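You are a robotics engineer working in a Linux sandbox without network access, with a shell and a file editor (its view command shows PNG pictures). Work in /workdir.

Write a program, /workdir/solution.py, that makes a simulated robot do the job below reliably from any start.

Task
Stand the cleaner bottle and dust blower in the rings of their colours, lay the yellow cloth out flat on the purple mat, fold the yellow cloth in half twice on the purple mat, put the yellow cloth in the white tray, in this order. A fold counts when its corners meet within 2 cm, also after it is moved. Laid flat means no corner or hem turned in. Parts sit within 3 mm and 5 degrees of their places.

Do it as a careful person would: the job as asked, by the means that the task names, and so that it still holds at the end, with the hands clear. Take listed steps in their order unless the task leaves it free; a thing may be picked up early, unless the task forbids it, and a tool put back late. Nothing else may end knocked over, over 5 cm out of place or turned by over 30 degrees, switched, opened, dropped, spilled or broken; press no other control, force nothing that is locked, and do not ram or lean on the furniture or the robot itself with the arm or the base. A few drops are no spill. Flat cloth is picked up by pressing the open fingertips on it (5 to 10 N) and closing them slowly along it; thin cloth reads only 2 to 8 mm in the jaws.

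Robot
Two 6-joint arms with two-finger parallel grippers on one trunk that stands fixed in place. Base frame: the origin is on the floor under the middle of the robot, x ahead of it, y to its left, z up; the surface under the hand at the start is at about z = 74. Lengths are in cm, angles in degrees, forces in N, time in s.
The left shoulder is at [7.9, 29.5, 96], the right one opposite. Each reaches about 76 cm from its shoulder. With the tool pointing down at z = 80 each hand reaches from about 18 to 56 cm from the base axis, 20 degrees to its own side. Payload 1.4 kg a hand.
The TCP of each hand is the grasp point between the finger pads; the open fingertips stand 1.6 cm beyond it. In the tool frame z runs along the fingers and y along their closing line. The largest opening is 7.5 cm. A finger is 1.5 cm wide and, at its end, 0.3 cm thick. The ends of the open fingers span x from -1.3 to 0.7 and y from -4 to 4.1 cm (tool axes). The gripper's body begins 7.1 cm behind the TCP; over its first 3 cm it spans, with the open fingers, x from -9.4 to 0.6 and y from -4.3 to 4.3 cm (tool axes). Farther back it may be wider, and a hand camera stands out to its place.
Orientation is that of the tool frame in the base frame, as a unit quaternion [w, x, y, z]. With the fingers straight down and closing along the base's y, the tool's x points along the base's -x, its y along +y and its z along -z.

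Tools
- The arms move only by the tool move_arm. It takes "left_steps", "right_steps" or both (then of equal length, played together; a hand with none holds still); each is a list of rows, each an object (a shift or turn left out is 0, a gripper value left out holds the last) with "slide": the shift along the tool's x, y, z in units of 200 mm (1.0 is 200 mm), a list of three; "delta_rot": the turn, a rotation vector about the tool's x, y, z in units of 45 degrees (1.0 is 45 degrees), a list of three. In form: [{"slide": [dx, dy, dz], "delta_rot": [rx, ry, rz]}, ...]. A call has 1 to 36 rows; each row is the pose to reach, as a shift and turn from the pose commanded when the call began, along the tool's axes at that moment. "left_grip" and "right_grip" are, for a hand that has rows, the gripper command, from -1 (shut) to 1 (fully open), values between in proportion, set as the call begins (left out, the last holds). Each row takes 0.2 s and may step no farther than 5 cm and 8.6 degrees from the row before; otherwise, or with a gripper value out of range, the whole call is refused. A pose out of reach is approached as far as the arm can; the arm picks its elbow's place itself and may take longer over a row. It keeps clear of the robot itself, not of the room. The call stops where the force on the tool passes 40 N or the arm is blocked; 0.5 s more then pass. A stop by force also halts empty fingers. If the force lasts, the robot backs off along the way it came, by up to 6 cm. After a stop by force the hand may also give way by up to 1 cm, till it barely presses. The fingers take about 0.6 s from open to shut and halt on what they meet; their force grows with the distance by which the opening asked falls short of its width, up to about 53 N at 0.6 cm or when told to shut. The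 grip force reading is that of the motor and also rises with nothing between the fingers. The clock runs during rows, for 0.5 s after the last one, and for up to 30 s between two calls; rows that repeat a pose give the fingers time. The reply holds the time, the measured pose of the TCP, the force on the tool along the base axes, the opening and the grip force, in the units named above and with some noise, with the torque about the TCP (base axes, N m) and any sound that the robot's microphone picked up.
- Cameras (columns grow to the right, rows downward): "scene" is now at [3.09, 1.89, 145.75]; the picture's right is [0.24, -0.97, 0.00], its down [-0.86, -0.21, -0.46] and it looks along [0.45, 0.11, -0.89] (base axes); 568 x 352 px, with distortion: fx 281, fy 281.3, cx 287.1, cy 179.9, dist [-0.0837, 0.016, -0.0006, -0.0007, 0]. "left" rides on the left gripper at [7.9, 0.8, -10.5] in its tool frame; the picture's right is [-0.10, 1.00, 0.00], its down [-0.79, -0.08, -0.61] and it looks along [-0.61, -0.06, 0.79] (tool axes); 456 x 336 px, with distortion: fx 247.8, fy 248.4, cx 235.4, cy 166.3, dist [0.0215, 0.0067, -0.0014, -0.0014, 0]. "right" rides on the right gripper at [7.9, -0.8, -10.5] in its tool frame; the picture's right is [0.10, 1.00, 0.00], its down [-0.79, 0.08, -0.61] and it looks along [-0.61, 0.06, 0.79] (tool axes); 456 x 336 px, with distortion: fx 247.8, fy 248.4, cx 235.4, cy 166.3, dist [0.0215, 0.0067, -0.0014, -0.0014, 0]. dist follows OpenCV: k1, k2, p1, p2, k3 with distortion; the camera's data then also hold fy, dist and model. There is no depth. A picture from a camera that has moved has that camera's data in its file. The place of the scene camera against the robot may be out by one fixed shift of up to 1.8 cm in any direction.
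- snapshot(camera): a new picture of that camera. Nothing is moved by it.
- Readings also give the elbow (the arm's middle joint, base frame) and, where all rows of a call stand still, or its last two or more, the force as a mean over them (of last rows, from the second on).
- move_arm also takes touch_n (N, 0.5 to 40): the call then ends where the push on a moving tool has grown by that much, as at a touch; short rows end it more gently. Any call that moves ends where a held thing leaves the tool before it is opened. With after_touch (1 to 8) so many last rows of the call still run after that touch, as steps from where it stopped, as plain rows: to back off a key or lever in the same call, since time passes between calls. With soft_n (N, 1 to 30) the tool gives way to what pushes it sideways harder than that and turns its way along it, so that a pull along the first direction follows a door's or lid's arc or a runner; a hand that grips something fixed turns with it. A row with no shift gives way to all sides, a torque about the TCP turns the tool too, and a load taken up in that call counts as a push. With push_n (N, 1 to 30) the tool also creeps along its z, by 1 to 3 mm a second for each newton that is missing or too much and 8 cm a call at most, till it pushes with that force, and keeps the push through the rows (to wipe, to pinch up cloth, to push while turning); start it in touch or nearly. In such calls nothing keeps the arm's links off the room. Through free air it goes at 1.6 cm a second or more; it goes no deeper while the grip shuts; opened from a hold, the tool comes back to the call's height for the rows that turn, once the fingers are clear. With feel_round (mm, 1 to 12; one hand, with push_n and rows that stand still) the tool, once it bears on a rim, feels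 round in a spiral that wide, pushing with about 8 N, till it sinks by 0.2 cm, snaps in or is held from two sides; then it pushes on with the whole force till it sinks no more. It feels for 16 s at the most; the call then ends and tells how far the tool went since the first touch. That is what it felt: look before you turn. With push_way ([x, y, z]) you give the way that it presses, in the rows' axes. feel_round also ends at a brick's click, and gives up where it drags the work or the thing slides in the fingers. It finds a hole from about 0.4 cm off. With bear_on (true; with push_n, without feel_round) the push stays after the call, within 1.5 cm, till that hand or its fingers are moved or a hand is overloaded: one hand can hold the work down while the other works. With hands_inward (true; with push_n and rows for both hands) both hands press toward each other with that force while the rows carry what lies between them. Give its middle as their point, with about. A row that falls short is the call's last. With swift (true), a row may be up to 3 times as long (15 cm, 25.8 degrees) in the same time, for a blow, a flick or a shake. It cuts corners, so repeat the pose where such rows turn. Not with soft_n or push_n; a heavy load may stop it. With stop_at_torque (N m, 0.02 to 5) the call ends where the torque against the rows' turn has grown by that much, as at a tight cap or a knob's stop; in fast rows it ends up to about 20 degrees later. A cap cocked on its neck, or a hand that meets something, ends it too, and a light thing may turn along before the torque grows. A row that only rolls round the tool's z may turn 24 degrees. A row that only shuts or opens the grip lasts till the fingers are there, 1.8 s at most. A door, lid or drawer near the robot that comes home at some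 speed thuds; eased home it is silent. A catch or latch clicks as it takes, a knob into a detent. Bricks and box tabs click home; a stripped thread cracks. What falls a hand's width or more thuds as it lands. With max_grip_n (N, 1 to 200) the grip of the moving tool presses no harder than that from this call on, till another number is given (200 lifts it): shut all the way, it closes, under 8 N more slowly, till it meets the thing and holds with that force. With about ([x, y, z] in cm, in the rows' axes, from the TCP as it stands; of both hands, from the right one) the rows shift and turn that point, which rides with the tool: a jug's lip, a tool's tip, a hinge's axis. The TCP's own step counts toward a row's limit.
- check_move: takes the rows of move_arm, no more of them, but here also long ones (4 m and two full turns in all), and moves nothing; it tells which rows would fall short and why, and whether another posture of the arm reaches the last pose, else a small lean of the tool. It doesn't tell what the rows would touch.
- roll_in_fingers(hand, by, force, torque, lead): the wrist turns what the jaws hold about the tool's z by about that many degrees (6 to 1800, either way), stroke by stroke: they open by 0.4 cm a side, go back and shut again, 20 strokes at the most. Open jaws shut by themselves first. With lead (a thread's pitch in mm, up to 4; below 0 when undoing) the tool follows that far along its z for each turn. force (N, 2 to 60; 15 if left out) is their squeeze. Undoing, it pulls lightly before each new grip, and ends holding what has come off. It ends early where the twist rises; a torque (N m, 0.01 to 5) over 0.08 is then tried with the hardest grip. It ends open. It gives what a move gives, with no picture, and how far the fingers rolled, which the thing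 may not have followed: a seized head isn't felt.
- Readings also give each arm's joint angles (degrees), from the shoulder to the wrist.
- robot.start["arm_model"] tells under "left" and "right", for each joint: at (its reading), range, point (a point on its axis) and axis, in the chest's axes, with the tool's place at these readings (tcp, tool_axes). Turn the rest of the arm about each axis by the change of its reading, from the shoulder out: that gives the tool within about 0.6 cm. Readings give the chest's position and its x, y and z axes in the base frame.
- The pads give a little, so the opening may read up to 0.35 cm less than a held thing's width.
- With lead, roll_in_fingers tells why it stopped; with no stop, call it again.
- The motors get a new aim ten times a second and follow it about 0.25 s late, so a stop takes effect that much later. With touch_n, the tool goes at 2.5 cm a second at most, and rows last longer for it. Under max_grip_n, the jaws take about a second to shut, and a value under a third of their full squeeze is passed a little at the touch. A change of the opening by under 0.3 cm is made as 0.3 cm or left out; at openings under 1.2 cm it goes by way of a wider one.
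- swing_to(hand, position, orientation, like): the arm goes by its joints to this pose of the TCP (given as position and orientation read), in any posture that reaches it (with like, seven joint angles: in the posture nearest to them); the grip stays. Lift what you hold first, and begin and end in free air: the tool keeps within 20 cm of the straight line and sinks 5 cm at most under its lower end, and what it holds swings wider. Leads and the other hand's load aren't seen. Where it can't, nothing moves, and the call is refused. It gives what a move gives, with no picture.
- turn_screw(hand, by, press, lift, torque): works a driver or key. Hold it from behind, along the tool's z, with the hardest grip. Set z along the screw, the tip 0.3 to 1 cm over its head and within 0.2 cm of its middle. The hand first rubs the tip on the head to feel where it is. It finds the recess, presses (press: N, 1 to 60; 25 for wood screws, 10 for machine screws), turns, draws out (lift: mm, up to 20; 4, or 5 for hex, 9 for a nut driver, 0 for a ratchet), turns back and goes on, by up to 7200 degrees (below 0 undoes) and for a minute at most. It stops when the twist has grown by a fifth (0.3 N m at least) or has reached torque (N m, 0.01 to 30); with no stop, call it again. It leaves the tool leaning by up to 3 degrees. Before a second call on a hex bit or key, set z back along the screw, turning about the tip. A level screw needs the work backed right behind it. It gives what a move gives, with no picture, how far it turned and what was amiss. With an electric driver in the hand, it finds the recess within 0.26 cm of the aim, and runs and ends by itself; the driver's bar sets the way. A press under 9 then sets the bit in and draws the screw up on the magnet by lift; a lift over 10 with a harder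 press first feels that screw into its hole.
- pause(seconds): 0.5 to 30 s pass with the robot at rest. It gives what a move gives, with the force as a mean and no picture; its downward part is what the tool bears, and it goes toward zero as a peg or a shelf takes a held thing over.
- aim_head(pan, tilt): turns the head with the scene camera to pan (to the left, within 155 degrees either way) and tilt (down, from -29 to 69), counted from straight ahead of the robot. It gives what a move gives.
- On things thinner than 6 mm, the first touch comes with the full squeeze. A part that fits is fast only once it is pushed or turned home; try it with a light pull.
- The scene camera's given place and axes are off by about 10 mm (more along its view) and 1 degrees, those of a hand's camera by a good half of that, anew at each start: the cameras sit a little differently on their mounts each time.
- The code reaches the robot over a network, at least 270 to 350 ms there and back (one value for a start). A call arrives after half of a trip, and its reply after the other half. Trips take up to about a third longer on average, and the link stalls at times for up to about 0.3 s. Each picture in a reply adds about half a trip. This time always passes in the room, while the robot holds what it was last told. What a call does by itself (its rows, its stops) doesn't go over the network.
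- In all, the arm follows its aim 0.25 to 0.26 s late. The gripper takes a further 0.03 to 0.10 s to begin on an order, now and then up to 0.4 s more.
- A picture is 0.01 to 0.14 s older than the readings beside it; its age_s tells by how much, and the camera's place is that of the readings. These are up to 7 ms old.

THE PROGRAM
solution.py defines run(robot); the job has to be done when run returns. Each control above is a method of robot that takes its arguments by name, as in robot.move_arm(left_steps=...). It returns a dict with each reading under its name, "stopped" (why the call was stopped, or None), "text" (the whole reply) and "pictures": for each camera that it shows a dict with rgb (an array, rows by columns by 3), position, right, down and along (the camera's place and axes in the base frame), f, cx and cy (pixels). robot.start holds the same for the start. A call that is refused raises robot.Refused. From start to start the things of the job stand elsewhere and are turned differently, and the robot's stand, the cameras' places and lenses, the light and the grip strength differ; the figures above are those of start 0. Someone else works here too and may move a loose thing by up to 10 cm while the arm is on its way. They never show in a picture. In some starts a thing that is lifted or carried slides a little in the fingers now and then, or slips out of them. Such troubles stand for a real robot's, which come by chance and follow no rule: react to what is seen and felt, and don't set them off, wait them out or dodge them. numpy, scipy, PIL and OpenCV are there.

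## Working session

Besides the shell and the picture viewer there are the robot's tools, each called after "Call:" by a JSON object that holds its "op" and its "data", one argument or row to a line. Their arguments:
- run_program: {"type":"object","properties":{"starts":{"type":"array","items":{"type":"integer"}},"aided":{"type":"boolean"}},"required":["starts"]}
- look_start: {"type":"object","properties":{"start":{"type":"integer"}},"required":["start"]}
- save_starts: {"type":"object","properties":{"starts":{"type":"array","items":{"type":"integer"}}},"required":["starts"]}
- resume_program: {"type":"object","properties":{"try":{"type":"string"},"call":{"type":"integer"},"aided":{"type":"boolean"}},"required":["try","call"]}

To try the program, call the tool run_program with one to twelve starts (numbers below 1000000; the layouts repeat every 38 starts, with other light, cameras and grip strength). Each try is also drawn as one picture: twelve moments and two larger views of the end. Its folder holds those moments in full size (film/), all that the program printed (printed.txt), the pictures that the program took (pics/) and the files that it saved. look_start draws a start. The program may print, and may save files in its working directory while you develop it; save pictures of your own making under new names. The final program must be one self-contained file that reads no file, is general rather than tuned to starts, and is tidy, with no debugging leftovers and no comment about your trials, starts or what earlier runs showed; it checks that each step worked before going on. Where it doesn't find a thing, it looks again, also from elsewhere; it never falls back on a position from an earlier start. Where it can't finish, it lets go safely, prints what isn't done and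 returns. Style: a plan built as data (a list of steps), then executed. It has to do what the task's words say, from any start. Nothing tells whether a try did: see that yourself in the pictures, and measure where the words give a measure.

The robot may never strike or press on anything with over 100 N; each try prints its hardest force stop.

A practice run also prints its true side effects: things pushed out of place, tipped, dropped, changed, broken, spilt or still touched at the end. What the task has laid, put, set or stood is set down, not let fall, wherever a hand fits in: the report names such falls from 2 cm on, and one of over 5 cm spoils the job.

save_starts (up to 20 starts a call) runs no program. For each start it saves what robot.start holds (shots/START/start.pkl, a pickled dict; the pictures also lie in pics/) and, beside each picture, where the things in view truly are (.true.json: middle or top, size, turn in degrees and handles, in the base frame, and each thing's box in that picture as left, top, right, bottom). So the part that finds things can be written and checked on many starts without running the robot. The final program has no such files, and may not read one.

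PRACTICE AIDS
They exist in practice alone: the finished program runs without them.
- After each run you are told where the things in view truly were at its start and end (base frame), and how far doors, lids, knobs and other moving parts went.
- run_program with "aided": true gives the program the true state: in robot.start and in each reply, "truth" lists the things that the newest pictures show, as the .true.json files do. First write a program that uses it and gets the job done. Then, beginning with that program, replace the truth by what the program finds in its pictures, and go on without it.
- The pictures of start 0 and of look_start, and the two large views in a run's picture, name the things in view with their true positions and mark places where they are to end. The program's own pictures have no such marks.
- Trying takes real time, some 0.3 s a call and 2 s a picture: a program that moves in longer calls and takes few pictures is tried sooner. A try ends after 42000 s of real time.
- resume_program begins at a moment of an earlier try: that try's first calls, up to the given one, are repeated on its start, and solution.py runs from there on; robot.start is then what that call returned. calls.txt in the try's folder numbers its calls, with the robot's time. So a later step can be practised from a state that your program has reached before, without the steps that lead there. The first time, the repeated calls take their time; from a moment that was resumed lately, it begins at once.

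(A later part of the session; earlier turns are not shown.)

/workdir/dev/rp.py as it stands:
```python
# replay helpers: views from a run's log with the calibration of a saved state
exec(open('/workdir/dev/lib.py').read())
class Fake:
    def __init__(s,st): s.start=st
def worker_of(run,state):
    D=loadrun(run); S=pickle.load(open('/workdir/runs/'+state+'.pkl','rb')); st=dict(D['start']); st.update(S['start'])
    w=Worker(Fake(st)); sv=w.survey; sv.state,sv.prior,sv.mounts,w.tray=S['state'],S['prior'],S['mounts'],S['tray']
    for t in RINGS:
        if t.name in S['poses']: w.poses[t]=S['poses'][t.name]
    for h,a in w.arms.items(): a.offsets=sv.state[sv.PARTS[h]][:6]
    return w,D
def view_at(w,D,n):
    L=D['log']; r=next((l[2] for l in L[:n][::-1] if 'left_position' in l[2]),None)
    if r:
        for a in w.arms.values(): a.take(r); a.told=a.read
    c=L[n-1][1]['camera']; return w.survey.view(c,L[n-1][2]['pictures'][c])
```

Call:
{"op": "run_program", "data": {
  "starts": [1,2,3,5,8,10,12,15,16,21,27,34],
  "aided": true
}}

```text
start 1: the program ran to its end; ended at 533 s after 233 calls; force stops 0; side effects: none; picture: runs/149_start1/film.png
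truly, at the start (base frame, cm): blue screen cleaner bottle middle [46.8, 6.0, 81.2], turned 112.0 degrees; red dust blower middle [38.6, 17.0, 80.4], turned -73.0 degrees; yellow cloth middle [43.0, -30.8, 75.8], its own corners [[37.9, -27.2, 74.1], [36.4, -37.6, 74.4], [53.3, -30.5, 74.1], [43.7, -23.0, 74.1]], 26% lying open; purple mat top [49.6, -1.4, 74.0], turned -90.0 degrees; white tray top [31.8, 36.9, 74.4], turned -90.0 degrees; white tray middle [35.6, 36.9, 75.8], turned -90.0 degrees; red-taped hard disk middle [32.6, 64.8, 79.6], turned -90.0 degrees; disk holder middle [32.6, 64.8, 75.6], turned -90.0 degrees; hard disk middle [32.6, 78.2, 80.4], turned -90.0 degrees; blue hold-down bar middle [32.6, 84.8, 86.1], turned -90.0 degrees; disk dock middle [32.6, 84.8, 80.7], turned -90.0 degrees
truly, at the end (base frame, cm): blue screen cleaner bottle middle [48.1, 42.1, 81.6], turned 146.0 degrees; red dust blower middle [48.1, 31.8, 80.8], turned -19.0 degrees; yellow cloth middle [50.0, -0.8, 74.4], its own corners [[53.1, 13.3, 74.2], [38.6, 17.7, 74.1], [31.1, -15.0, 74.1], [59.9, -20.4, 74.1]], 75% lying open; purple mat top [49.6, -1.4, 74.0], turned -90.0 degrees; white tray top [31.8, 36.9, 74.4], turned -90.0 degrees; white tray middle [35.6, 36.9, 75.8], turned -90.0 degrees; red-taped hard disk middle [32.6, 64.8, 79.6], turned -90.0 degrees; disk holder middle [32.6, 64.8, 75.6], turned -90.0 degrees
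Stopped: time cap. Not done: lay the yellow cloth flat on the mat; fold the yellow cloth in half; fold the yellow cloth in half again; put the yellow cloth in the tray.

start 2: the program ran to its end; ended at 557 s after 237 calls; force stops 0; side effects: none; picture: runs/149_start2/film.png
truly, at the start (base frame, cm): blue screen cleaner bottle middle [45.7, 18.4, 81.2], turned -124.0 degrees; red dust blower middle [41.2, 10.5, 80.4], turned -105.0 degrees; yellow cloth middle [36.3, -31.6, 75.8], its own corners [[31.9, -27.4, 74.1], [27.0, -36.3, 75.2], [46.6, -33.2, 74.1], [37.3, -23.3, 74.1]], 25% lying open; purple mat top [49.6, 8.6, 74.0], turned -90.0 degrees; white tray top [31.8, 46.9, 74.4], turned -90.0 degrees; white tray middle [35.6, 46.9, 75.8], turned -90.0 degrees; red-taped hard disk middle [32.6, 74.8, 79.6], turned -90.0 degrees; disk holder middle [32.6, 74.8, 75.6], turned -90.0 degrees
truly, at the end (base frame, cm): blue screen cleaner bottle middle [48.0, 52.0, 81.6], turned -21.0 degrees; red dust blower middle [47.9, 41.9, 80.8], turned -61.0 degrees; yellow cloth middle [49.8, 5.5, 74.5], its own corners [[39.3, 25.7, 74.1], [52.4, 15.0, 75.6], [64.2, -14.6, 74.3], [31.1, -4.7, 76.4]], 77% lying open; purple mat top [49.6, 8.6, 74.0], turned -90.0 degrees; white tray top [31.8, 46.9, 74.4], turned -90.0 degrees; white tray middle [35.6, 46.9, 75.8], turned -90.0 degrees; disk holder middle [32.6, 74.8, 75.6], turned -90.0 degrees
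Stopped: time cap. Not done: lay the yellow cloth flat on the mat; fold the yellow cloth in half; fold the yellow cloth in half again; put the yellow cloth in the tray.

start 3: the program ran to its end; ended at 804 s after 398 calls; force stops 0; side effects: none; picture: runs/149_start3/film.png
truly, at the start (base frame, cm): blue screen cleaner bottle middle [47.9, 4.4, 81.2], turned 11.0 degrees; red dust blower middle [39.9, 13.2, 80.4], turned -119.0 degrees; yellow cloth middle [41.8, -27.1, 75.7], its own corners [[37.3, -22.7, 74.1], [34.2, -32.4, 74.1], [46.9, -29.4, 74.5], [43.5, -18.8, 74.1]], 26% lying open; purple mat top [49.6, 3.6, 74.0], turned -90.0 degrees; white tray top [31.8, 41.9, 74.4], turned -90.0 degrees; white tray middle [35.6, 41.9, 75.8], turned -90.0 degrees
truly, at the end (base frame, cm): blue screen cleaner bottle middle [48.0, 46.8, 81.6], turned 50.0 degrees; red dust blower middle [47.9, 36.9, 80.8], turned -68.0 degrees; yellow cloth middle [32.6, 43.5, 74.8], its own corners [[22.5, 37.5, 74.7], [24.2, 36.0, 75.7], [23.8, 35.7, 74.5], [24.5, 33.9, 74.5]], 28% lying open; purple mat top [49.6, 3.6, 74.0], turned -90.0 degrees; white tray top [31.7, 41.9, 74.4], turned -90.0 degrees; white tray middle [35.6, 41.9, 75.8], turned -90.0 degrees; red-taped hard disk middle [32.6, 69.8, 79.6], turned -90.0 degrees; disk holder middle [32.6, 69.8, 75.6], turned -90.0 degrees

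start 5: the program ran to its end; ended at 692 s after 338 calls; force stops 0; side effects: none; picture: runs/149_start5/film.png
truly, at the start (base frame, cm): blue screen cleaner bottle middle [48.3, 19.9, 81.2], turned -175.0 degrees; red dust blower middle [52.3, 8.8, 80.4], turned -170.0 degrees; yellow cloth middle [49.4, -29.5, 75.9], its own corners [[48.5, -23.5, 74.1], [39.0, -29.7, 74.3], [54.5, -33.4, 74.1], [53.4, -23.1, 75.4]], 24% lying open; purple mat top [59.6, 3.6, 74.0], turned -90.0 degrees; white tray top [41.8, 41.9, 74.4], turned -90.0 degrees; white tray middle [45.6, 41.9, 75.8], turned -90.0 degrees; red-taped hard disk middle [42.6, 69.8, 79.6], turned -90.0 degrees; disk holder middle [42.6, 69.8, 75.6], turned -90.0 degrees; hard disk middle [42.6, 83.2, 80.4], turned -90.0 degrees
truly, at the end (base frame, cm): blue screen cleaner bottle middle [57.8, 46.8, 81.6], turned -143.0 degrees; red dust blower middle [58.1, 37.0, 80.8], turned -139.0 degrees; yellow cloth middle [42.7, 41.8, 74.8], its own corners [[33.6, 33.9, 75.4], [34.3, 33.4, 74.9], [34.0, 33.5, 74.6], [34.0, 34.0, 74.5]], 26% lying open; purple mat top [59.6, 3.6, 74.0], turned -90.0 degrees; white tray top [41.8, 41.9, 74.4], turned -90.0 degrees; white tray middle [45.6, 41.9, 75.8], turned -90.0 degrees; red-taped hard disk middle [42.6, 69.8, 79.6], turned -90.0 degrees; disk holder middle [42.6, 69.8, 75.6], turned -90.0 degrees

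start 8: the program ran to its end; ended at 740 s after 365 calls; force stops 0; side effects: none; picture: runs/149_start8/film.png
truly, at the start (base frame, cm): blue screen cleaner bottle middle [37.3, 6.0, 81.2], turned -162.0 degrees; red dust blower middle [41.3, 19.5, 80.4], turned -7.0 degrees; yellow cloth middle [39.0, -26.7, 75.8], its own corners [[33.2, -24.3, 74.1], [33.0, -34.9, 74.1], [47.1, -24.6, 74.1], [37.1, -18.3, 74.4]], 30% lying open; purple mat top [54.6, 8.6, 74.0], turned -90.0 degrees; white tray top [36.8, 46.9, 74.4], turned -90.0 degrees; white tray middle [40.6, 46.9, 75.8], turned -90.0 degrees
truly, at the end (base frame, cm): blue screen cleaner bottle middle [52.9, 51.9, 81.6], turned -100.0 degrees; red dust blower middle [52.9, 42.1, 80.8], turned 22.0 degrees; yellow cloth middle [37.8, 47.9, 74.8], its own corners [[29.1, 39.5, 74.8], [29.1, 39.4, 75.0], [29.5, 39.8, 75.7], [29.3, 39.8, 74.6]], 25% lying open; purple mat top [54.6, 8.6, 74.0], turned -90.0 degrees; white tray top [36.8, 46.9, 74.4], turned -90.0 degrees; white tray middle [40.6, 46.9, 75.8], turned -90.0 degrees; red-taped hard disk middle [37.6, 74.8, 79.6], turned -90.0 degrees; disk holder middle [37.6, 74.8, 75.6], turned -90.0 degrees

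start 10: the program ran to its end; ended at 893 s after 437 calls; force stops 0; side effects: none; picture: runs/149_start10/film.png
truly, at the start (base frame, cm): blue screen cleaner bottle middle [44.1, 12.5, 81.2], turned 177.0 degrees; red dust blower middle [30.5, 4.4, 80.4], turned -28.0 degrees; yellow cloth middle [37.2, -32.0, 75.9], its own corners [[34.8, -26.1, 74.1], [27.2, -32.1, 74.5], [42.1, -36.5, 74.1], [40.3, -25.6, 74.1]], 25% lying open; purple mat top [49.6, 3.6, 74.0], turned -90.0 degrees; white tray top [31.8, 41.9, 74.4], turned -90.0 degrees; white tray middle [35.6, 41.9, 75.8], turned -90.0 degrees; red-taped hard disk middle [32.6, 69.8, 79.6], turned -90.0 degrees; disk holder middle [32.6, 69.8, 75.6], turned -90.0 degrees
truly, at the end (base frame, cm): blue screen cleaner bottle middle [48.2, 47.0, 81.6], turned -134.0 degrees; red dust blower middle [48.0, 37.0, 80.8], turned 59.0 degrees; yellow cloth middle [44.6, 4.1, 74.8], its own corners [[45.5, -5.2, 74.1], [45.6, -8.2, 74.3], [45.7, -8.3, 74.1], [45.8, -5.1, 74.1]], 25% lying open; purple mat top [49.6, 3.6, 74.0], turned -90.0 degrees; white tray top [31.8, 41.9, 74.4], turned -90.0 degrees; white tray middle [35.6, 41.9, 75.8], turned -90.0 degrees; red-taped hard disk middle [32.6, 69.8, 79.6], turned -90.0 degrees; disk holder middle [32.6, 69.8, 75.6], turned -90.0 degrees
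Stopped: the yellow cloth did not come along. Not done: put the yellow cloth in the tray.

start 12: the program ran to its end; ended at 844 s after 402 calls; force stops 0; side effects: none; picture: runs/149_start12/film.png
truly, at the start (base frame, cm): blue screen cleaner bottle middle [56.1, 5.6, 81.2], turned -9.0 degrees; red dust blower middle [31.3, 10.8, 80.4], turned -28.0 degrees; yellow cloth middle [50.2, -32.2, 75.8], its own corners [[45.2, -29.0, 74.1], [43.9, -39.7, 74.2], [57.2, -31.7, 74.1], [50.3, -22.8, 74.2]], 27% lying open; purple mat top [54.6, 3.6, 74.0], turned -90.0 degrees; white tray top [36.8, 41.9, 74.4], turned -90.0 degrees; white tray middle [40.6, 41.9, 75.8], turned -90.0 degrees
truly, at the end (base frame, cm): blue screen cleaner bottle middle [53.1, 47.0, 81.6], turned 39.0 degrees; red dust blower middle [52.9, 37.1, 80.8], turned 69.0 degrees; yellow cloth middle [45.3, 9.1, 74.7], its own corners [[47.8, -6.6, 74.1], [48.8, -6.2, 74.9], [30.2, 13.3, 74.6], [32.1, 15.5, 74.1]], 39% lying open; purple mat top [54.6, 3.6, 74.0], turned -90.0 degrees; white tray top [36.7, 41.9, 74.4], turned -90.0 degrees; white tray middle [40.6, 41.9, 75.8], turned -90.0 degrees; disk holder middle [37.6, 69.8, 75.6], turned -90.0 degrees
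Stopped: the yellow cloth did not come along. Not done: fold the yellow cloth in half again; put the yellow cloth in the tray.

start 15: the program ran to its end; ended at 763 s after 375 calls; force stops 0; side effects: none; picture: runs/149_start15/film.png
truly, at the start (base frame, cm): blue screen cleaner bottle middle [34.6, 6.7, 81.2], turned 166.0 degrees; red dust blower middle [48.5, 23.0, 80.4], turned -149.0 degrees; yellow cloth middle [43.8, -31.4, 75.9], its own corners [[38.5, -28.1, 74.1], [37.3, -38.5, 74.1], [50.0, -32.6, 75.0], [43.6, -22.2, 74.1]], 25% lying open; purple mat top [49.6, 3.6, 74.0], turned -90.0 degrees; white tray top [31.8, 41.9, 74.4], turned -90.0 degrees; white tray middle [35.6, 41.9, 75.8], turned -90.0 degrees; red-taped hard disk middle [32.6, 69.8, 79.6], turned -90.0 degrees; disk holder middle [32.6, 69.8, 75.6], turned -90.0 degrees
truly, at the end (base frame, cm): blue screen cleaner bottle middle [47.9, 46.8, 81.6], turned -132.0 degrees; red dust blower middle [48.0, 36.7, 80.8], turned -97.0 degrees; yellow cloth middle [33.0, 42.9, 74.8], its own corners [[23.7, 36.2, 75.1], [24.8, 36.3, 76.2], [23.9, 34.6, 74.5], [25.1, 33.0, 74.5]], 28% lying open; purple mat top [49.6, 3.6, 74.0], turned -90.0 degrees; white tray top [31.8, 41.9, 74.4], turned -90.0 degrees; white tray middle [35.6, 41.9, 75.8], turned -90.0 degrees; red-taped hard disk middle [32.6, 69.8, 79.6], turned -90.0 degrees; disk holder middle [32.6, 69.8, 75.6], turned -90.0 degrees

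start 16: the program ran to its end; ended at 785 s after 390 calls; force stops 0; side effects: none; picture: runs/149_start16/film.png
truly, at the start (base frame, cm): blue screen cleaner bottle middle [39.9, -1.8, 81.2], turned -45.0 degrees; red dust blower middle [50.0, 15.9, 80.4], turned 114.0 degrees; yellow cloth middle [48.2, -30.5, 75.7], its own corners [[42.0, -26.9, 74.1], [42.2, -38.4, 74.1], [56.0, -29.6, 74.1], [46.7, -22.1, 74.4]], 28% lying open; purple mat top [49.6, 3.6, 74.0], turned -90.0 degrees; white tray top [31.8, 41.9, 74.4], turned -90.0 degrees; white tray middle [35.6, 41.9, 75.8], turned -90.0 degrees; red-taped hard disk middle [32.6, 69.8, 79.6], turned -90.0 degrees; disk holder middle [32.6, 69.8, 75.6], turned -90.0 degrees
truly, at the end (base frame, cm): blue screen cleaner bottle middle [47.9, 46.8, 81.6], turned 21.0 degrees; red dust blower middle [47.9, 36.8, 80.8], turned 157.0 degrees; yellow cloth middle [32.6, 42.4, 74.8], its own corners [[22.7, 34.1, 74.8], [24.9, 34.4, 74.9], [24.1, 34.9, 74.5], [24.3, 33.6, 74.5]], 27% lying open; purple mat top [49.6, 3.6, 74.0], turned -90.0 degrees; white tray top [31.8, 41.9, 74.4], turned -90.0 degrees; white tray middle [35.6, 41.9, 75.8], turned -90.0 degrees; red-taped hard disk middle [32.6, 69.8, 79.6], turned -90.0 degrees; disk holder middle [32.6, 69.8, 75.6], turned -90.0 degrees

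start 21: the program ran to its end; ended at 845 s after 425 calls; force stops 0; side effects: none; picture: runs/149_start21/film.png
truly, at the start (base frame, cm): blue screen cleaner bottle middle [41.0, 13.5, 81.2], turned -9.0 degrees; red dust blower middle [52.7, 16.5, 80.4], turned 133.0 degrees; yellow cloth middle [47.1, -31.4, 75.6], its own corners [[43.0, -27.0, 74.1], [39.8, -37.8, 74.1], [54.7, -30.5, 74.1], [50.8, -23.4, 74.2]], 24% lying open; purple mat top [59.6, 3.6, 74.0], turned -90.0 degrees; white tray top [41.8, 41.9, 74.4], turned -90.0 degrees; white tray middle [45.6, 41.9, 75.8], turned -90.0 degrees
truly, at the end (base frame, cm): blue screen cleaner bottle middle [58.0, 46.8, 81.6], turned 34.0 degrees; red dust blower middle [58.1, 37.0, 80.8], turned 156.0 degrees; yellow cloth middle [43.9, 42.0, 74.9], its own corners [[37.9, 31.7, 75.2], [37.5, 33.1, 75.2], [36.9, 31.9, 74.5], [37.2, 31.8, 75.1]], 25% lying open; purple mat top [59.6, 3.6, 74.0], turned -90.0 degrees; white tray top [41.8, 41.9, 74.4], turned -90.0 degrees; white tray middle [45.6, 41.9, 75.8], turned -90.0 degrees; red-taped hard disk middle [42.6, 69.8, 79.6], turned -90.0 degrees; disk holder middle [42.6, 69.8, 75.6], turned -90.0 degrees
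Stopped: the yellow cloth does not lie folded in the tray. Not done: put the yellow cloth in the tray.

start 27: the program ran to its end; ended at 600 s after 286 calls; force stops 0; side effects: none; picture: runs/149_start27/film.png
truly, at the start (base frame, cm): blue screen cleaner bottle middle [44.3, -2.3, 81.2], turned 140.0 degrees; red dust blower middle [59.8, -0.9, 80.4], turned 164.0 degrees; yellow cloth middle [48.4, -41.1, 75.7], its own corners [[43.8, -37.1, 74.1], [41.4, -48.6, 74.2], [58.0, -40.8, 74.1], [48.2, -34.5, 74.1]], 27% lying open; purple mat top [54.6, -6.4, 74.0], turned -90.0 degrees; white tray top [36.8, 31.9, 74.4], turned -90.0 degrees; red-taped hard disk middle [37.6, 59.8, 79.6], turned -90.0 degrees; white tray middle [40.6, 31.9, 75.8], turned -90.0 degrees; disk holder middle [37.6, 59.8, 75.6], turned -90.0 degrees; hard disk middle [37.6, 73.2, 80.4], turned -90.0 degrees; blue hold-down bar middle [37.6, 79.8, 86.1], turned -90.0 degrees; disk dock middle [37.6, 79.8, 80.7], turned -90.0 degrees
truly, at the end (base frame, cm): blue screen cleaner bottle middle [53.1, 37.0, 81.6], turned -169.0 degrees; red dust blower middle [52.8, 26.9, 80.8], turned -154.0 degrees; yellow cloth middle [46.0, -4.9, 74.6], its own corners [[50.1, -17.2, 74.1], [46.1, -16.1, 74.1], [47.0, -15.9, 74.1], [47.3, -16.3, 74.5]], 27% lying open; purple mat top [54.6, -6.4, 74.0], turned -90.0 degrees; white tray top [36.8, 31.9, 74.4], turned -90.0 degrees; red-taped hard disk middle [37.6, 59.8, 79.6], turned -90.0 degrees; white tray middle [40.6, 31.9, 75.8], turned -90.0 degrees; disk holder middle [37.6, 59.8, 75.6], turned -90.0 degrees
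Stopped: the yellow cloth does not lie folded twice on the mat. Not done: fold the yellow cloth in half again; put the yellow cloth in the tray.

start 34: the program ran to its end; ended at 708 s after 338 calls; force stops 0; side effects: none; picture: runs/149_start34/film.png
truly, at the start (base frame, cm): blue screen cleaner bottle middle [40.5, 5.3, 81.2], turned 10.0 degrees; red dust blower middle [51.0, -4.6, 80.4], turned -152.0 degrees; yellow cloth middle [43.6, -36.0, 75.8], its own corners [[37.7, -33.3, 74.1], [38.3, -43.9, 74.2], [51.7, -34.0, 74.1], [43.3, -26.7, 74.1]], 27% lying open; purple mat top [54.6, -1.4, 74.0], turned -90.0 degrees; white tray top [36.8, 36.9, 74.4], turned -90.0 degrees; white tray middle [40.6, 36.9, 75.8], turned -90.0 degrees; red-taped hard disk middle [37.6, 64.8, 79.6], turned -90.0 degrees; disk holder middle [37.6, 64.8, 75.6], turned -90.0 degrees; hard disk middle [37.6, 78.2, 80.4], turned -90.0 degrees; blue hold-down bar middle [37.6, 84.8, 86.1], turned -90.0 degrees
truly, at the end (base frame, cm): blue screen cleaner bottle middle [53.1, 42.0, 81.6], turned 58.0 degrees; red dust blower middle [53.0, 31.8, 80.8], turned -82.0 degrees; yellow cloth middle [44.9, -1.4, 74.1], its own corners [[58.5, -22.0, 74.5], [62.8, 10.8, 76.3], [31.2, 18.8, 74.1], [25.4, -15.0, 74.1]], 98% lying open; purple mat top [54.6, -1.4, 74.0], turned -90.0 degrees; white tray top [36.8, 36.9, 74.4], turned -90.0 degrees; white tray middle [40.6, 36.9, 75.8], turned -90.0 degrees; red-taped hard disk middle [37.6, 64.8, 79.6], turned -90.0 degrees; disk holder middle [37.6, 64.8, 75.6], turned -90.0 degrees
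Stopped: the yellow cloth does not lie flat. Not done: lay the yellow cloth flat on the mat; fold the yellow cloth in half; fold the yellow cloth in half again; put the yellow cloth in the tray.
```

```bash
cd /workdir; for d in runs/149_start*; do echo "## $d $(grep -c . $d/dbg.txt)"; grep "== FLAT" $d/dbg.txt | cut -c1-130; sed -n '/-- fold_twice/,$p' $d/dbg.txt | grep ">> \|notch\|miss\|shut\|middle\|SETB\|CRASH" | grep -v "scooped\|pinched left" | uniq -f1 | cut -c1-110; grep "TROUBLE\|SETBACK\|END" $d/dbg.txt | tail -2 | cut -c1-110; done
```

```text
## runs/149_start1 61
[233] == END t=531
## runs/149_start10 152
[308] == FLAT t=638 t=638 open 0.99 top 0.8 (24.4 18.8 0.5) (26.9 -16.6 0.1) (62.3 -14.1 0.1) (58.1 19.4 0.1) sides [35.5 35.5 33.
[376] >> strip L [-0.93  1.18] R [ 0.83 -0.46] lens T 35.5 B 33.8 z [1.1 0.5 0.1 0.1]
[378]    middle left along -0.05 in -0.53 true along 0.27
[385]    middle right along 0.58 in -0.25 true along 0.07
[392]    notch 1.03 sides [1.2  0.92]
[394]    hem miss 1.06 
[401]    notch 0.39 sides [ 0.03 -0.27]
[407]    shut left [47.67 11.64 -0.46] gap 0.19 right [38.33  0.02  0.07] gap 0.27
[410] >> pinched right L [-1.18  1.51] R [ 1.18 -1.22] lens T 30.8 B 27.9 z [1.  0.3 0.1 0.1]
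[412] >> carried max 4.09 (-0.0 0.0 6.9) (0.8 -1.1 7.8) (2.8 -0.7 6.6) (3.9 -1.3 7.1)
[414] >> carried max 3.01 (-0.0 0.0 0.1) (0.2 -0.3 0.1) (1.7 2.3 0.1) (1.5 2.4 0.3)
[419] >> PACKET max 3.20 (-0.0 0.0 0.1) (0.2 -0.3 0.1) (1.9 2.4 0.1) (1.7 2.4 0.3)
[434]   !! SETBACK the yellow cloth did not come along carry<g<carry<draw_into_tray
[434]   !! SETBACK the yellow cloth did not come along carry<g<carry<draw_into_tray
[437] == END t=893
## runs/149_start12 134
[248] == FLAT t=541 t=541 open 1.00 top 1.0 (61.1 -16.5 0.1) (26.0 -16.5 0.5) (25.3 18.9 0.5) (60.8 18.9 0.8) sides [35.1 35.4 35.
[372] >> strip L [-1.31  0.38] R [ 1.17 -0.77] lens T 35.3 B 34.0 z [0.9 0.1 0.9 0.1]
[374]    middle left along 1.84 in -1.93 true along 1.14
[383]    middle right along 0.35 in 0.32 true along -0.20
[390]    notch 1.12 sides [-0.07 -0.03]
[396]    shut left [53.33 14.19 -0.36] gap 0.22 right [39.37  6.07  0.4 ] gap 0.31
[397]   !! SETBACK the yellow cloth did not come along carry<g<carry<pinch_ridge
[397]   !! SETBACK the yellow cloth did not come along carry<g<carry<pinch_ridge
[402] == END t=844
## runs/149_start15 149
[214] == FLAT t=450 t=450 open 0.99 top 0.9 (62.1 -17.5 0.5) (26.9 -19.0 0.8) (25.4 16.3 0.2) (60.9 17.4 0.1) sides [35.2 35.3 35.
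[317] >> strip L [ 0.14 -0.84] R [ 1.72 -0.96] lens T 35.2 B 35.1 z [0.6 0.7 0.8 0.8]
[319]    middle left along -0.16 in -0.17 true along 0.65
[326]    middle right along 0.33 in 0.30 true along 0.03
[333]    notch 1.37 sides [0.83 0.28]
[339]    shut left [49.09 13.43 -0.52] gap 0.27 right [42.16  0.56  0.08] gap 0.25
[342] >> pinched right L [-0.21 -1.11] R [ 1.5  -1.16] lens T 31.0 B 30.9 z [0.6 0.6 0.8 0.4]
[344] >> carried max 3.83 (-0.0 0.0 5.0) (0.5 -1.8 3.2) (2.0 -0.2 6.1) (3.3 -1.9 5.4)
[346] >> carried max 3.44 (-0.0 0.0 0.1) (2.0 -1.4 0.1) (-0.9 0.4 0.6) (0.3 -1.1 1.3)
[351] >> PACKET max 3.45 (-0.0 0.0 0.1) (2.1 -1.4 0.1) (-0.9 0.4 0.6) (0.3 -1.1 1.4)
[366] >> drawn max 3.68 (-0.0 0.0 0.5) (1.6 -1.2 0.5) (-1.6 0.2 1.1) (-1.7 -0.9 2.1)
[371] >> TRAY max 3.72 (-0.0 0.0 0.5) (1.6 -1.2 0.5) (-1.6 0.2 1.1) (-1.7 -0.9 2.2)
[375] == END t=762
## runs/149_start16 152
[228] == FLAT t=481 t=481 open 0.99 top 0.8 (60.0 -20.3 0.1) (24.5 -18.1 0.1) (26.9 17.2 0.1) (62.3 15.0 0.1) sides [35.6 35.4 35.
[296] >> strip L [ 0.57 -0.57] R [1.   0.02] lens T 35.2 B 35.8 z [0.3 0.1 0.3 0.2]
[298]    middle left along 0.08 in -0.08 true along 0.15
[305]    middle right along 0.13 in 0.18 true along -0.02
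[312]    notch 0.49 sides [0.66 0.23]
[314]    hem miss 0.44 
[321]    notch 0.20 sides [ 0.41 -0.16]
[323]    hem miss 0.12 PUSH
[331]    hem miss 0.12 
[338]    notch 0.62 sides [ 0.53 -0.03]
[340]    hem miss 0.25 
[347]    notch 0.82 sides [ 0.19 -0.33]
[353]    shut left [46.68 10.67  0.08] gap 0.20 right [38.37 -0.14  0.22] gap 0.23
[356] >> pinched right L [ 0.63 -0.14] R [ 1.13 -0.12] lens T 32.1 B 32.1 z [0.3 0.1 0.2 0.3]
[358] >> carried max 5.22 (-0.0 0.0 6.0) (2.0 0.6 6.9) (2.8 0.3 5.4) (4.0 -3.3 5.8)
[360] >> carried max 2.65 (-0.0 0.0 0.1) (1.6 -0.3 0.1) (2.1 1.4 0.2) (1.9 -1.2 0.4)
[365] >> PACKET max 2.70 (-0.0 0.0 0.1) (1.6 -0.3 0.1) (2.1 1.4 0.2) (1.9 -1.3 0.4)
[381] >> drawn max 2.24 (-0.0 0.0 0.5) (1.4 -0.2 0.5) (0.9 1.4 0.8) (0.5 -0.8 0.9)
[386] >> TRAY max 2.22 (-0.0 0.0 0.5) (1.3 -0.2 0.5) (0.8 1.4 0.8) (0.5 -0.8 0.9)
[390] == END t=785
## runs/149_start2 61
[237] == END t=556
## runs/149_start21 159
[227] == FLAT t=476 t=476 open 0.99 top 1.0 (61.2 -18.9 0.2) (25.6 -19.0 0.1) (25.7 16.5 0.9) (60.9 16.3 0.7) sides [35.6 35.5 35.
[312] >> strip L [ 0.68 -0.46] R [ 0.7  -0.18] lens T 35.4 B 35.7 z [1.2 0.1 0.3 0.3]
[314]    middle left along 0.07 in -0.20 true along 0.10
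[321]    middle right along 0.60 in -0.13 true along -0.01
[328]    notch -0.49 sides [-0.17 -0.55]
[330]    hem miss -0.36 PUSH
[338]    hem miss -0.36 
[345]    notch 0.68 sides [0.8  0.31]
[347]    hem miss 0.55 
[354]    notch 0.32 sides [0.65 0.  ]
[356]    hem miss 0.32 
[363]    notch 0.25 sides [ 0.23 -0.33]
[365]    hem miss -0.05 PUSH
[373]    hem miss -0.05 
[380]    notch 1.38 sides [ 0.07 -0.28]
[386]    shut left [50.95 10.61 -0.27] gap 0.26 right [40.66  0.16  0.37] gap 0.33
[389] >> pinched right L [ 0.57 -0.02] R [ 0.83 -0.59] lens T 30.5 B 29.9 z [1.  0.1 0.2 0.3]
[391] >> carried max 3.25 (-0.0 0.0 6.5) (2.5 -0.1 6.3) (2.8 -0.6 6.2) (2.4 -2.1 6.0)
[393] >> carried max 1.41 (-0.0 0.0 0.1) (0.6 0.1 0.4) (1.0 -0.2 0.6) (1.2 -0.6 0.6)
[398] >> PACKET max 1.41 (-0.0 0.0 0.1) (0.6 0.1 0.4) (1.0 -0.2 0.6) (1.2 -0.6 0.6)
[414] >> drawn max 1.51 (-0.0 0.0 0.5) (0.1 -0.3 1.1) (0.2 -1.0 1.2) (-1.2 -0.6 1.2)
[419] >> TRAY max 1.51 (-0.0 0.0 0.5) (0.1 -0.3 1.1) (0.2 -1.0 1.2) (-1.2 -0.6 1.2)
[422]   !! SETBACK the yellow cloth does not lie folded in the tray draw_into_tray<g<run<run
[422]   !! SETBACK the yellow cloth does not lie folded in the tray draw_into_tray<g<run<run
[425] == END t=844
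## runs/149_start27 113
[204] == FLAT t=437 t=437 open 0.98 top 0.9 (59.2 -26.0 0.1) (60.9 8.7 0.1) (26.5 12.6 0.1) (24.0 -22.5 0.1) sides [34.8 34.6 35.1
[251] >> strip L [0.79 1.37] R [0.87 1.58] lens T 34.8 B 35.0 z [0.4 1.  0.3 0.1]
[253]    middle left along 0.34 in -0.34 true along -0.17
[260]    middle right along 0.58 in -0.19 true along 0.06
[267]    notch 1.70 sides [0.61 0.28]
[273]    shut left [46.8   4.71  0.14] gap 0.23 right [36.01 -6.1   0.39] gap 0.25
[276] >> pinched right L [0.97 1.74] R [0.88 1.11] lens T 31.5 B 30.8 z [0.1 0.9 0.3 0.1]
[278] >> carried max 4.97 (-0.0 0.0 5.8) (0.9 0.4 6.9) (2.5 -2.9 3.5) (4.3 -1.8 6.4)
[281] >> carried max 4.05 (-0.0 0.0 0.1) (-0.5 0.6 0.1) (3.3 -0.7 0.1) (0.5 0.2 0.5)
[286]   !! SETBACK the yellow cloth does not lie folded twice on the mat lying<lying<lying<fold_twice
[286] >> PACKET max 4.15 (-0.0 0.0 0.1) (-0.6 0.7 0.1) (3.3 -0.7 0.1) (0.5 0.2 0.5)
[286]   !! SETBACK the yellow cloth does not lie folded twice on the mat lying<lying<lying<fold_twice
[286] == END t=599
## runs/149_start3 147
[250] == FLAT t=523 t=523 open 0.97 top 0.8 (62.4 -16.8 0.1) (26.9 -17.3 0.5) (26.6 18.2 0.8) (61.7 18.0 0.1) sides [35.5 35.5 35.
[321] >> strip L [ 0.23 -1.42] R [ 1.3  -1.11] lens T 35.2 B 35.5 z [0.9 0.4 0.7 0.1]
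[323]    middle left along 0.00 in -0.03 true along 0.31
[330]    middle right along 0.16 in 0.18 true along -0.10
[337]    notch 0.61 sides [0.62 0.49]
[339]    hem miss 0.55 
[346]    notch 0.57 sides [0.63 0.43]
[348]    hem miss 0.53 
[355]    notch 0.99 sides [0.09 0.04]
[361]    shut left [46.5  10.09  0.01] gap 0.20 right [37.37 -0.32  0.2 ] gap 0.24
[364] >> pinched right L [ 0.22 -1.06] R [ 1.49 -1.48] lens T 31.4 B 31.0 z [0.8 0.3 0.6 0.1]
[366] >> carried max 4.00 (-0.0 0.0 4.7) (0.3 -1.1 3.5) (1.9 1.0 6.1) (3.9 -0.7 5.1)
[368] >> carried max 3.91 (-0.0 0.0 0.1) (1.8 -0.9 0.1) (-1.3 1.4 0.3) (0.3 0.0 1.1)
[373] >> PACKET max 3.81 (-0.0 0.0 0.1) (1.8 -0.9 0.1) (-1.2 1.4 0.3) (0.4 -0.0 1.2)
[389] >> drawn max 4.16 (-0.0 0.0 0.5) (1.8 -0.7 0.5) (-1.9 1.2 0.7) (-0.3 -0.4 1.7)
[394] >> TRAY max 4.12 (-0.0 0.0 0.5) (1.8 -0.7 0.5) (-1.8 1.3 0.7) (-0.3 -0.4 1.7)
[398] == END t=803
## runs/149_start34 90
[338] == END t=707
## runs/149_start5 133
[211] == FLAT t=436 t=436 open 1.00 top 1.2 (27.7 -18.5 0.4) (63.0 -16.1 0.1) (60.6 18.8 0.1) (26.1 16.5 1.2) sides [35.4 35.  34.
[279] >> strip L [ 0.79 -1.56] R [ 0.99 -0.86] lens T 34.6 B 35.3 z [1.5 0.8 0.4 0.1]
[281]    middle left along 0.21 in -0.33 true along 0.77
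[288]    middle right along 0.39 in 0.17 true along -0.22
[295]    notch 0.97 sides [0.55 0.22]
[301]    shut left [51.21 11.32  0.03] gap 0.57 right [41.79 -0.39  0.03] gap 0.26
[304] >> pinched right L [ 0.92 -1.6 ] R [ 0.72 -1.24] lens T 30.6 B 31.0 z [1.5 0.8 0.4 0.1]
[306] >> carried max 4.59 (-0.0 0.0 6.3) (1.1 -0.2 4.3) (3.3 -0.2 4.2) (4.4 0.7 5.2)
[308] >> carried max 2.33 (-0.0 0.0 0.1) (1.7 -0.1 0.1) (2.3 -0.4 0.1) (1.4 0.6 0.8)
[313] >> PACKET max 2.37 (-0.0 0.0 0.1) (1.7 -0.1 0.1) (2.4 -0.3 0.1) (1.4 0.6 0.8)
[329] >> drawn max 1.05 (-0.0 0.0 0.5) (0.5 0.0 0.6) (0.7 -0.3 0.9) (0.1 0.4 1.4)
[334] >> TRAY max 0.99 (-0.0 0.0 0.5) (0.5 0.0 0.6) (0.6 -0.3 0.9) (0.1 0.4 1.4)
[338] == END t=692
## runs/149_start8 140
[239] == FLAT t=493 t=493 open 1.00 top 0.7 (62.0 23.2 0.1) (62.6 -12.4 0.5) (27.1 -13.1 0.4) (26.4 22.4 0.1) sides [35.6 35.5 35.
[307] >> strip L [ 0.84 -0.58] R [ 0.56 -0.15] lens T 35.4 B 35.9 z [0.4 0.4 0.7 0.1]
[309]    middle left along 0.21 in 0.86 true along 0.32
[315]    middle right along 0.27 in 0.26 true along -0.01
[322]    notch 1.04 sides [ 0.03 -0.18]
[328]    shut left [46.35 10.25  1.02] gap 0.18 right [37.32  1.43  0.31] gap 0.32
[331] >> pinched right L [ 1.06 -0.11] R [ 0.68 -0.87] lens T 30.1 B 29.3 z [0.4 0.4 0.6 0.1]
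[333] >> carried max 4.16 (-0.0 0.0 7.1) (0.4 0.4 6.5) (1.1 -0.8 6.4) (3.4 -2.3 6.4)
[335] >> carried max 2.15 (-0.0 0.0 0.1) (0.6 0.3 0.3) (1.0 0.3 0.4) (1.6 -1.0 1.1)
[340] >> PACKET max 2.15 (-0.0 0.0 0.1) (0.6 0.3 0.3) (1.0 0.3 0.4) (1.6 -1.0 1.1)
[356] >> drawn max 1.02 (-0.0 0.0 0.6) (0.3 0.2 0.8) (0.4 0.2 1.0) (-0.0 -0.2 1.6)
[361] >> TRAY max 1.12 (-0.0 0.0 0.6) (0.3 0.2 0.8) (0.4 0.2 1.0) (-0.0 -0.2 1.7)
[365] == END t=740
```

```bash
cd /workdir && for d in runs/149_start{3,5,8,10,12,15,16,21,27}; do echo "## $d"; sed -n '/-- fold_once/,/-- fold_twice/p' $d/dbg.txt | grep ">> strip\|misses\|middle\|SETB\|held\|slide" | cut -c1-120 | sed 's/ lens.*z / z/; s/  */ /g'; done
```

```text
## runs/149_start3
[253] middle left along -0.21 in -0.24 true along 0.05
[255] middle right along -0.19 in 0.12 true along -0.60
[270] held left gap 0.20 +[37.4 16.3] -[36.9 15.7] right gap 0.20 +[17.3 37. ] -[14.7 36.2]
[279] >> strip L [-0.91 -1.66] R [ 2.93 -1.24] z[0.8 0.4 0.7 0.1]
[281] misses L 0.95 R -1.35
[288] slide right [49. -7.] by [-1. -1.2] left [35. 17.] by [0.8 0.9]
[297] >> strip L [ 0.23 -1.42] R [ 1.66 -1.19] z[0.9 0.4 0.7 0.1]
[299] misses L -0.15 R -0.40
[306] slide right [48. -7.] by [-0.4 -0.5] left [36. 17.] by [-0.3 -0.3]
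[317] >> strip L [ 0.23 -1.42] R [ 1.3 -1.11] z[0.9 0.4 0.7 0.1]
[319] misses L -0.15 R -0.10
## runs/149_start5
[214] middle left along 0.01 in -0.35 true along 0.18
[216] middle right along -0.09 in 0.17 true along -0.00
[227] STOPPED stopped in row 2 (left hand): the held thing left the tool; the commanded pose is now the measured one
[231] held left gap 0.21 +[37.4 15.6] -[37.4 14.8] right gap 0.21 +[15.9 36.7] -[15.5 35.9]
[240] >> strip L [-0.45 -1.17] R [-0.65 -0.16] z[2.6 1.5 0.5 0.1]
[242] misses L 1.65 R 1.96
[249] slide right [59. 1.] by [1. 2.] left [39. 17.] by [0.8 1.8]
[256] >> strip L [ 0.57 -1.61] R [ 2.26 -0.97] z[1.5 0.8 0.4 0.1]
[258] misses L 0.40 R -1.10
[265] slide right [54. -6.] by [-0.8 -1.1] left [39. 17.] by [0.4 0.5]
[275] >> strip L [ 0.79 -1.56] R [ 0.99 -0.86] z[1.5 0.8 0.4 0.1]
[277] misses L -0.05 R -0.05
## runs/149_start8
[242] middle left along 0.17 in 0.51 true along 0.20
[244] middle right along -0.02 in 0.29 true along -0.01
[259] held left gap 0.20 +[15.6 36.3] -[36.2 15. ] right gap 0.21 +[36.8 16.1] -[15.5 36.1]
[268] >> strip L [-0.29 -0.13] R [-1.41 0.21] z[0.2 0.3 0.4 0.1]
[270] misses L 1.65 R 1.89
[276] slide right [54. -4.] by [1.1 1.9] left [35. 13.] by [1. 1.7]
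[284] >> strip L [ 0.34 -0.78] R [ 1.05 -0.37] z[0.5 0.4 0.6 0.1]
[286] misses L 0.70 R -0.30
[292] slide right [ 48. -10.] by [-0.4 -0.4] left [36. 14.] by [0.7 0.7]
[303] >> strip L [ 0.84 -0.58] R [ 0.56 -0.15] z[0.4 0.4 0.7 0.1]
[305] misses L 0.15 R 0.05
## runs/149_start10
[311] middle left along -0.72 in -0.38 true along -1.26
[313] middle right along 0.15 in 0.23 true along 0.56
[321] STOPPED stopped in row 2 (right hand): the held thing left the tool; the commanded pose is now the measured one
[328] held left gap 0.22 +[37.6 14.7] -[15.3 37.1] right gap 0.22 +[15.5 34.5] -[37.1 16. ]
[337] >> strip L [-2.66 1.65] R [-1.28 -0.06] z[0.5 0.4 0.1 0.1]
[339] misses L 1.82 R 2.14
[346] slide right [55. 0.] by [1.1 2.2] left [35. 16.] by [0.9 2. ]
[353] >> strip L [-1.51 0.93] R [ 1.74 -0.58] z[1.4 0.4 0.2 0.1]
[355] misses L 0.65 R -0.65
[362] slide right [50. -6.] by [-0.6 -0.7] left [36. 17.] by [0.6 0.7]
[372] >> strip L [-0.93 1.18] R [ 0.83 -0.46] z[1.1 0.5 0.1 0.1]
[374] misses L -0.40 R 0.10
## runs/149_start12
[251] middle left along 0.04 in 0.29 true along -0.25
[253] middle right along 0.00 in 0.22 true along 0.20
[262] STOPPED stopped in row 2 (right hand): the held thing left the tool; the commanded pose is now the measured one
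[268] held left gap 0.22 +[36.7 15.4] -[36.9 16.6] right gap 0.22 +[15.8 36.5] -[15.8 37.1]
[277] >> strip L [-5.74 0.33] R [-1.95 -1.05] z[0.3 0.1 0.5 0.1]
[279] misses L 6.34 R 2.31
[286] slide right [55. -0.] by [1.2 2.3] left [36. 17.] by [3.9 5.4]
[293] >> strip L [-4.02 0.14] R [-0.06 -1.08] z[0.3 0.1 0.8 0.1]
[295] misses L 3.11 R 1.03
[302] slide right [57. 1.] by [0.7 1.1] left [39. 20.] by [2.2 2.5]
[310] >> strip L [-3.08 -0.1 ] R [ 1.44 -1.09] z[0.5 0.1 0.9 0.1]
[312] misses L 1.75 R -0.25
[319] slide right [49. -4.] by [-0.4 -0.3] left [41. 22.] by [1.6 1.2]
[331] >> strip L [-2.14 0.2 ] R [ 0.92 -0.96] z[0.8 0.1 0.8 0.1]
[333] misses L 0.95 R 0.20
[340] slide right [56. 2.] by [0.3 0.3] left [41. 22.] by [0.9 0.8]
[348] >> strip L [-1.92 0.17] R [ 1.62 -0.81] z[0.8 0.1 0.9 0.1]
[350] misses L 0.90 R -0.40
[357] slide right [49. -3.] by [-0.5 -0.4] left [42. 23.] by [0.9 0.7]
[368] >> strip L [-1.31 0.38] R [ 1.17 -0.77] z[0.9 0.1 0.9 0.1]
[370] misses L 0.40 R -0.15
## runs/149_start15
[217] middle left along -0.34 in -0.81 true along -0.10
[219] middle right along -0.12 in 0.58 true along 0.29
[230] STOPPED stopped in row 2 (left hand): the held thing left the tool; the commanded pose is now the measured one
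[234] held left gap 0.21 +[38.4 16.4] -[37.7 15.7] right gap 0.22 +[15.7 36.1] -[16.1 36.4]
[243] >> strip L [-1.27 0.11] R [-1.81 0.45] z[0.3 0.1 0.7 0.3]
[245] misses L 1.51 R 2.41
[252] slide right [55. -1.] by [1.4 2.3] left [35. 16.] by [0.8 1.6]
[259] >> strip L [-0.15 0.39] R [-1.82 0.69] z[0.6 0.4 0.7 0.4]
[261] misses L 0.99 R 2.26
[268] slide right [56. 2.] by [1.3 2.2] left [36. 17.] by [0.5 1.2]
[275] >> strip L [0.03 0.36] R [-1.78 0.72] z[0.6 0.5 0.7 0.4]
[277] misses L 0.95 R 2.40
[284] slide right [59. 4.] by [1.2 2.4] left [36. 17.] by [0.4 1.2]
[293] >> strip L [-0.21 -1.04] R [ 1.66 -0.89] z[0.6 0.7 1.1 0.6]
[295] misses L 0.45 R -0.80
[302] slide right [54. -3.] by [-0.5 -0.9] left [37. 17.] by [0.3 0.6]
[313] >> strip L [ 0.14 -0.84] R [ 1.72 -0.96] z[0.6 0.7 0.8 0.8]
[315] misses L 0.10 R -0.05
## runs/149_start16
[231] middle left along 0.19 in -0.47 true along 0.15
[233] middle right along -0.01 in 0.30 true along 0.01
[248] held left gap 0.23 +[37.6 16.1] -[36.8 15.3] right gap 0.20 +[16.3 37. ] -[15.8 36.9]
[257] >> strip L [-0.24 -0.19] R [-0.99 0.62] z[0.2 0.1 0.1 0.2]
[259] misses L 1.22 R 1.94
[266] slide right [55. 1.] by [1.1 1.9] left [35. 16.] by [0.6 1.4]
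[273] >> strip L [ 0.57 -0.57] R [ 1.62 -0.13] z[0.3 0.1 0.2 0.3]
[275] misses L 0.05 R -0.70
[282] slide right [50. -6.] by [-0.6 -0.8]
[292] >> strip L [ 0.57 -0.57] R [1. 0.02] z[0.3 0.1 0.3 0.2]
[294] misses L 0.00 R -0.30
## runs/149_start21
[230] middle left along -0.30 in 0.02 true along -0.11
[232] middle right along -0.03 in 0.19 true along -0.28
[247] held left gap 0.22 +[37.3 16.4] -[36.6 15.6] right gap 0.22 +[16.2 36.5] -[15.9 36.6]
[256] >> strip L [-0.78 0.02] R [-0.95 0.39] z[0.9 0.1 0.3 0.3]
[258] misses L 2.11 R 1.11
[265] slide right [58. 0.] by [0.6 1.3] left [38. 16.] by [1.2 2. ]
[272] >> strip L [-0.74 -0.53] R [0.5 0.04] z[1. 0.1 0.4 0.3]
[274] misses L 1.05 R 0.25
[281] slide right [58. 1.] by [0.3 0.4] left [39. 17.] by [0.8 1. ]
[288] >> strip L [ 0.04 -0.64] R [ 0.99 -0.05] z[1.1 0.1 0.3 0.3]
[290] misses L 0.85 R -0.40
[297] slide right [52. -6.] by [-0.4 -0.5] left [39. 18.] by [0.7 0.8]
[308] >> strip L [ 0.68 -0.46] R [ 0.7 -0.18] z[1.2 0.1 0.3 0.3]
[310] misses L 0.05 R -0.10
## runs/149_start27
[207] middle left along -0.28 in 0.11 true along -0.04
[209] middle right along 0.35 in 0.10 true along 0.10
[220] STOPPED stopped in row 2 (left hand): the held thing left the tool; the commanded pose is now the measured one
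[224] held left gap 0.23 +[37. 15.7] -[15.1 35.7] right gap 0.23 +[16.3 36.9] -[37.3 15.1]
[233] >> strip L [1.04 2.14] R [-0.81 1.96] z[0.1 1. 0.1 0.1]
[235] misses L 0.05 R 1.70
[241] slide right [54. -2.] by [1.3 1.5]
[247] >> strip L [0.79 1.37] R [0.87 1.58] z[0.4 1. 0.3 0.1]
[249] misses L -0.10 R -0.15
```

```bash
cd /workdir && python dev/tv.py x.85 c6 w22 149_start3:321,373 149_start5:279,313 149_start15:317,351 149_start27:251,286 149_start10:376,419 149_start12:372 149_start16:296,365 149_start21:312,398,419 149_start8:307,340
```

```text
(no output)
```

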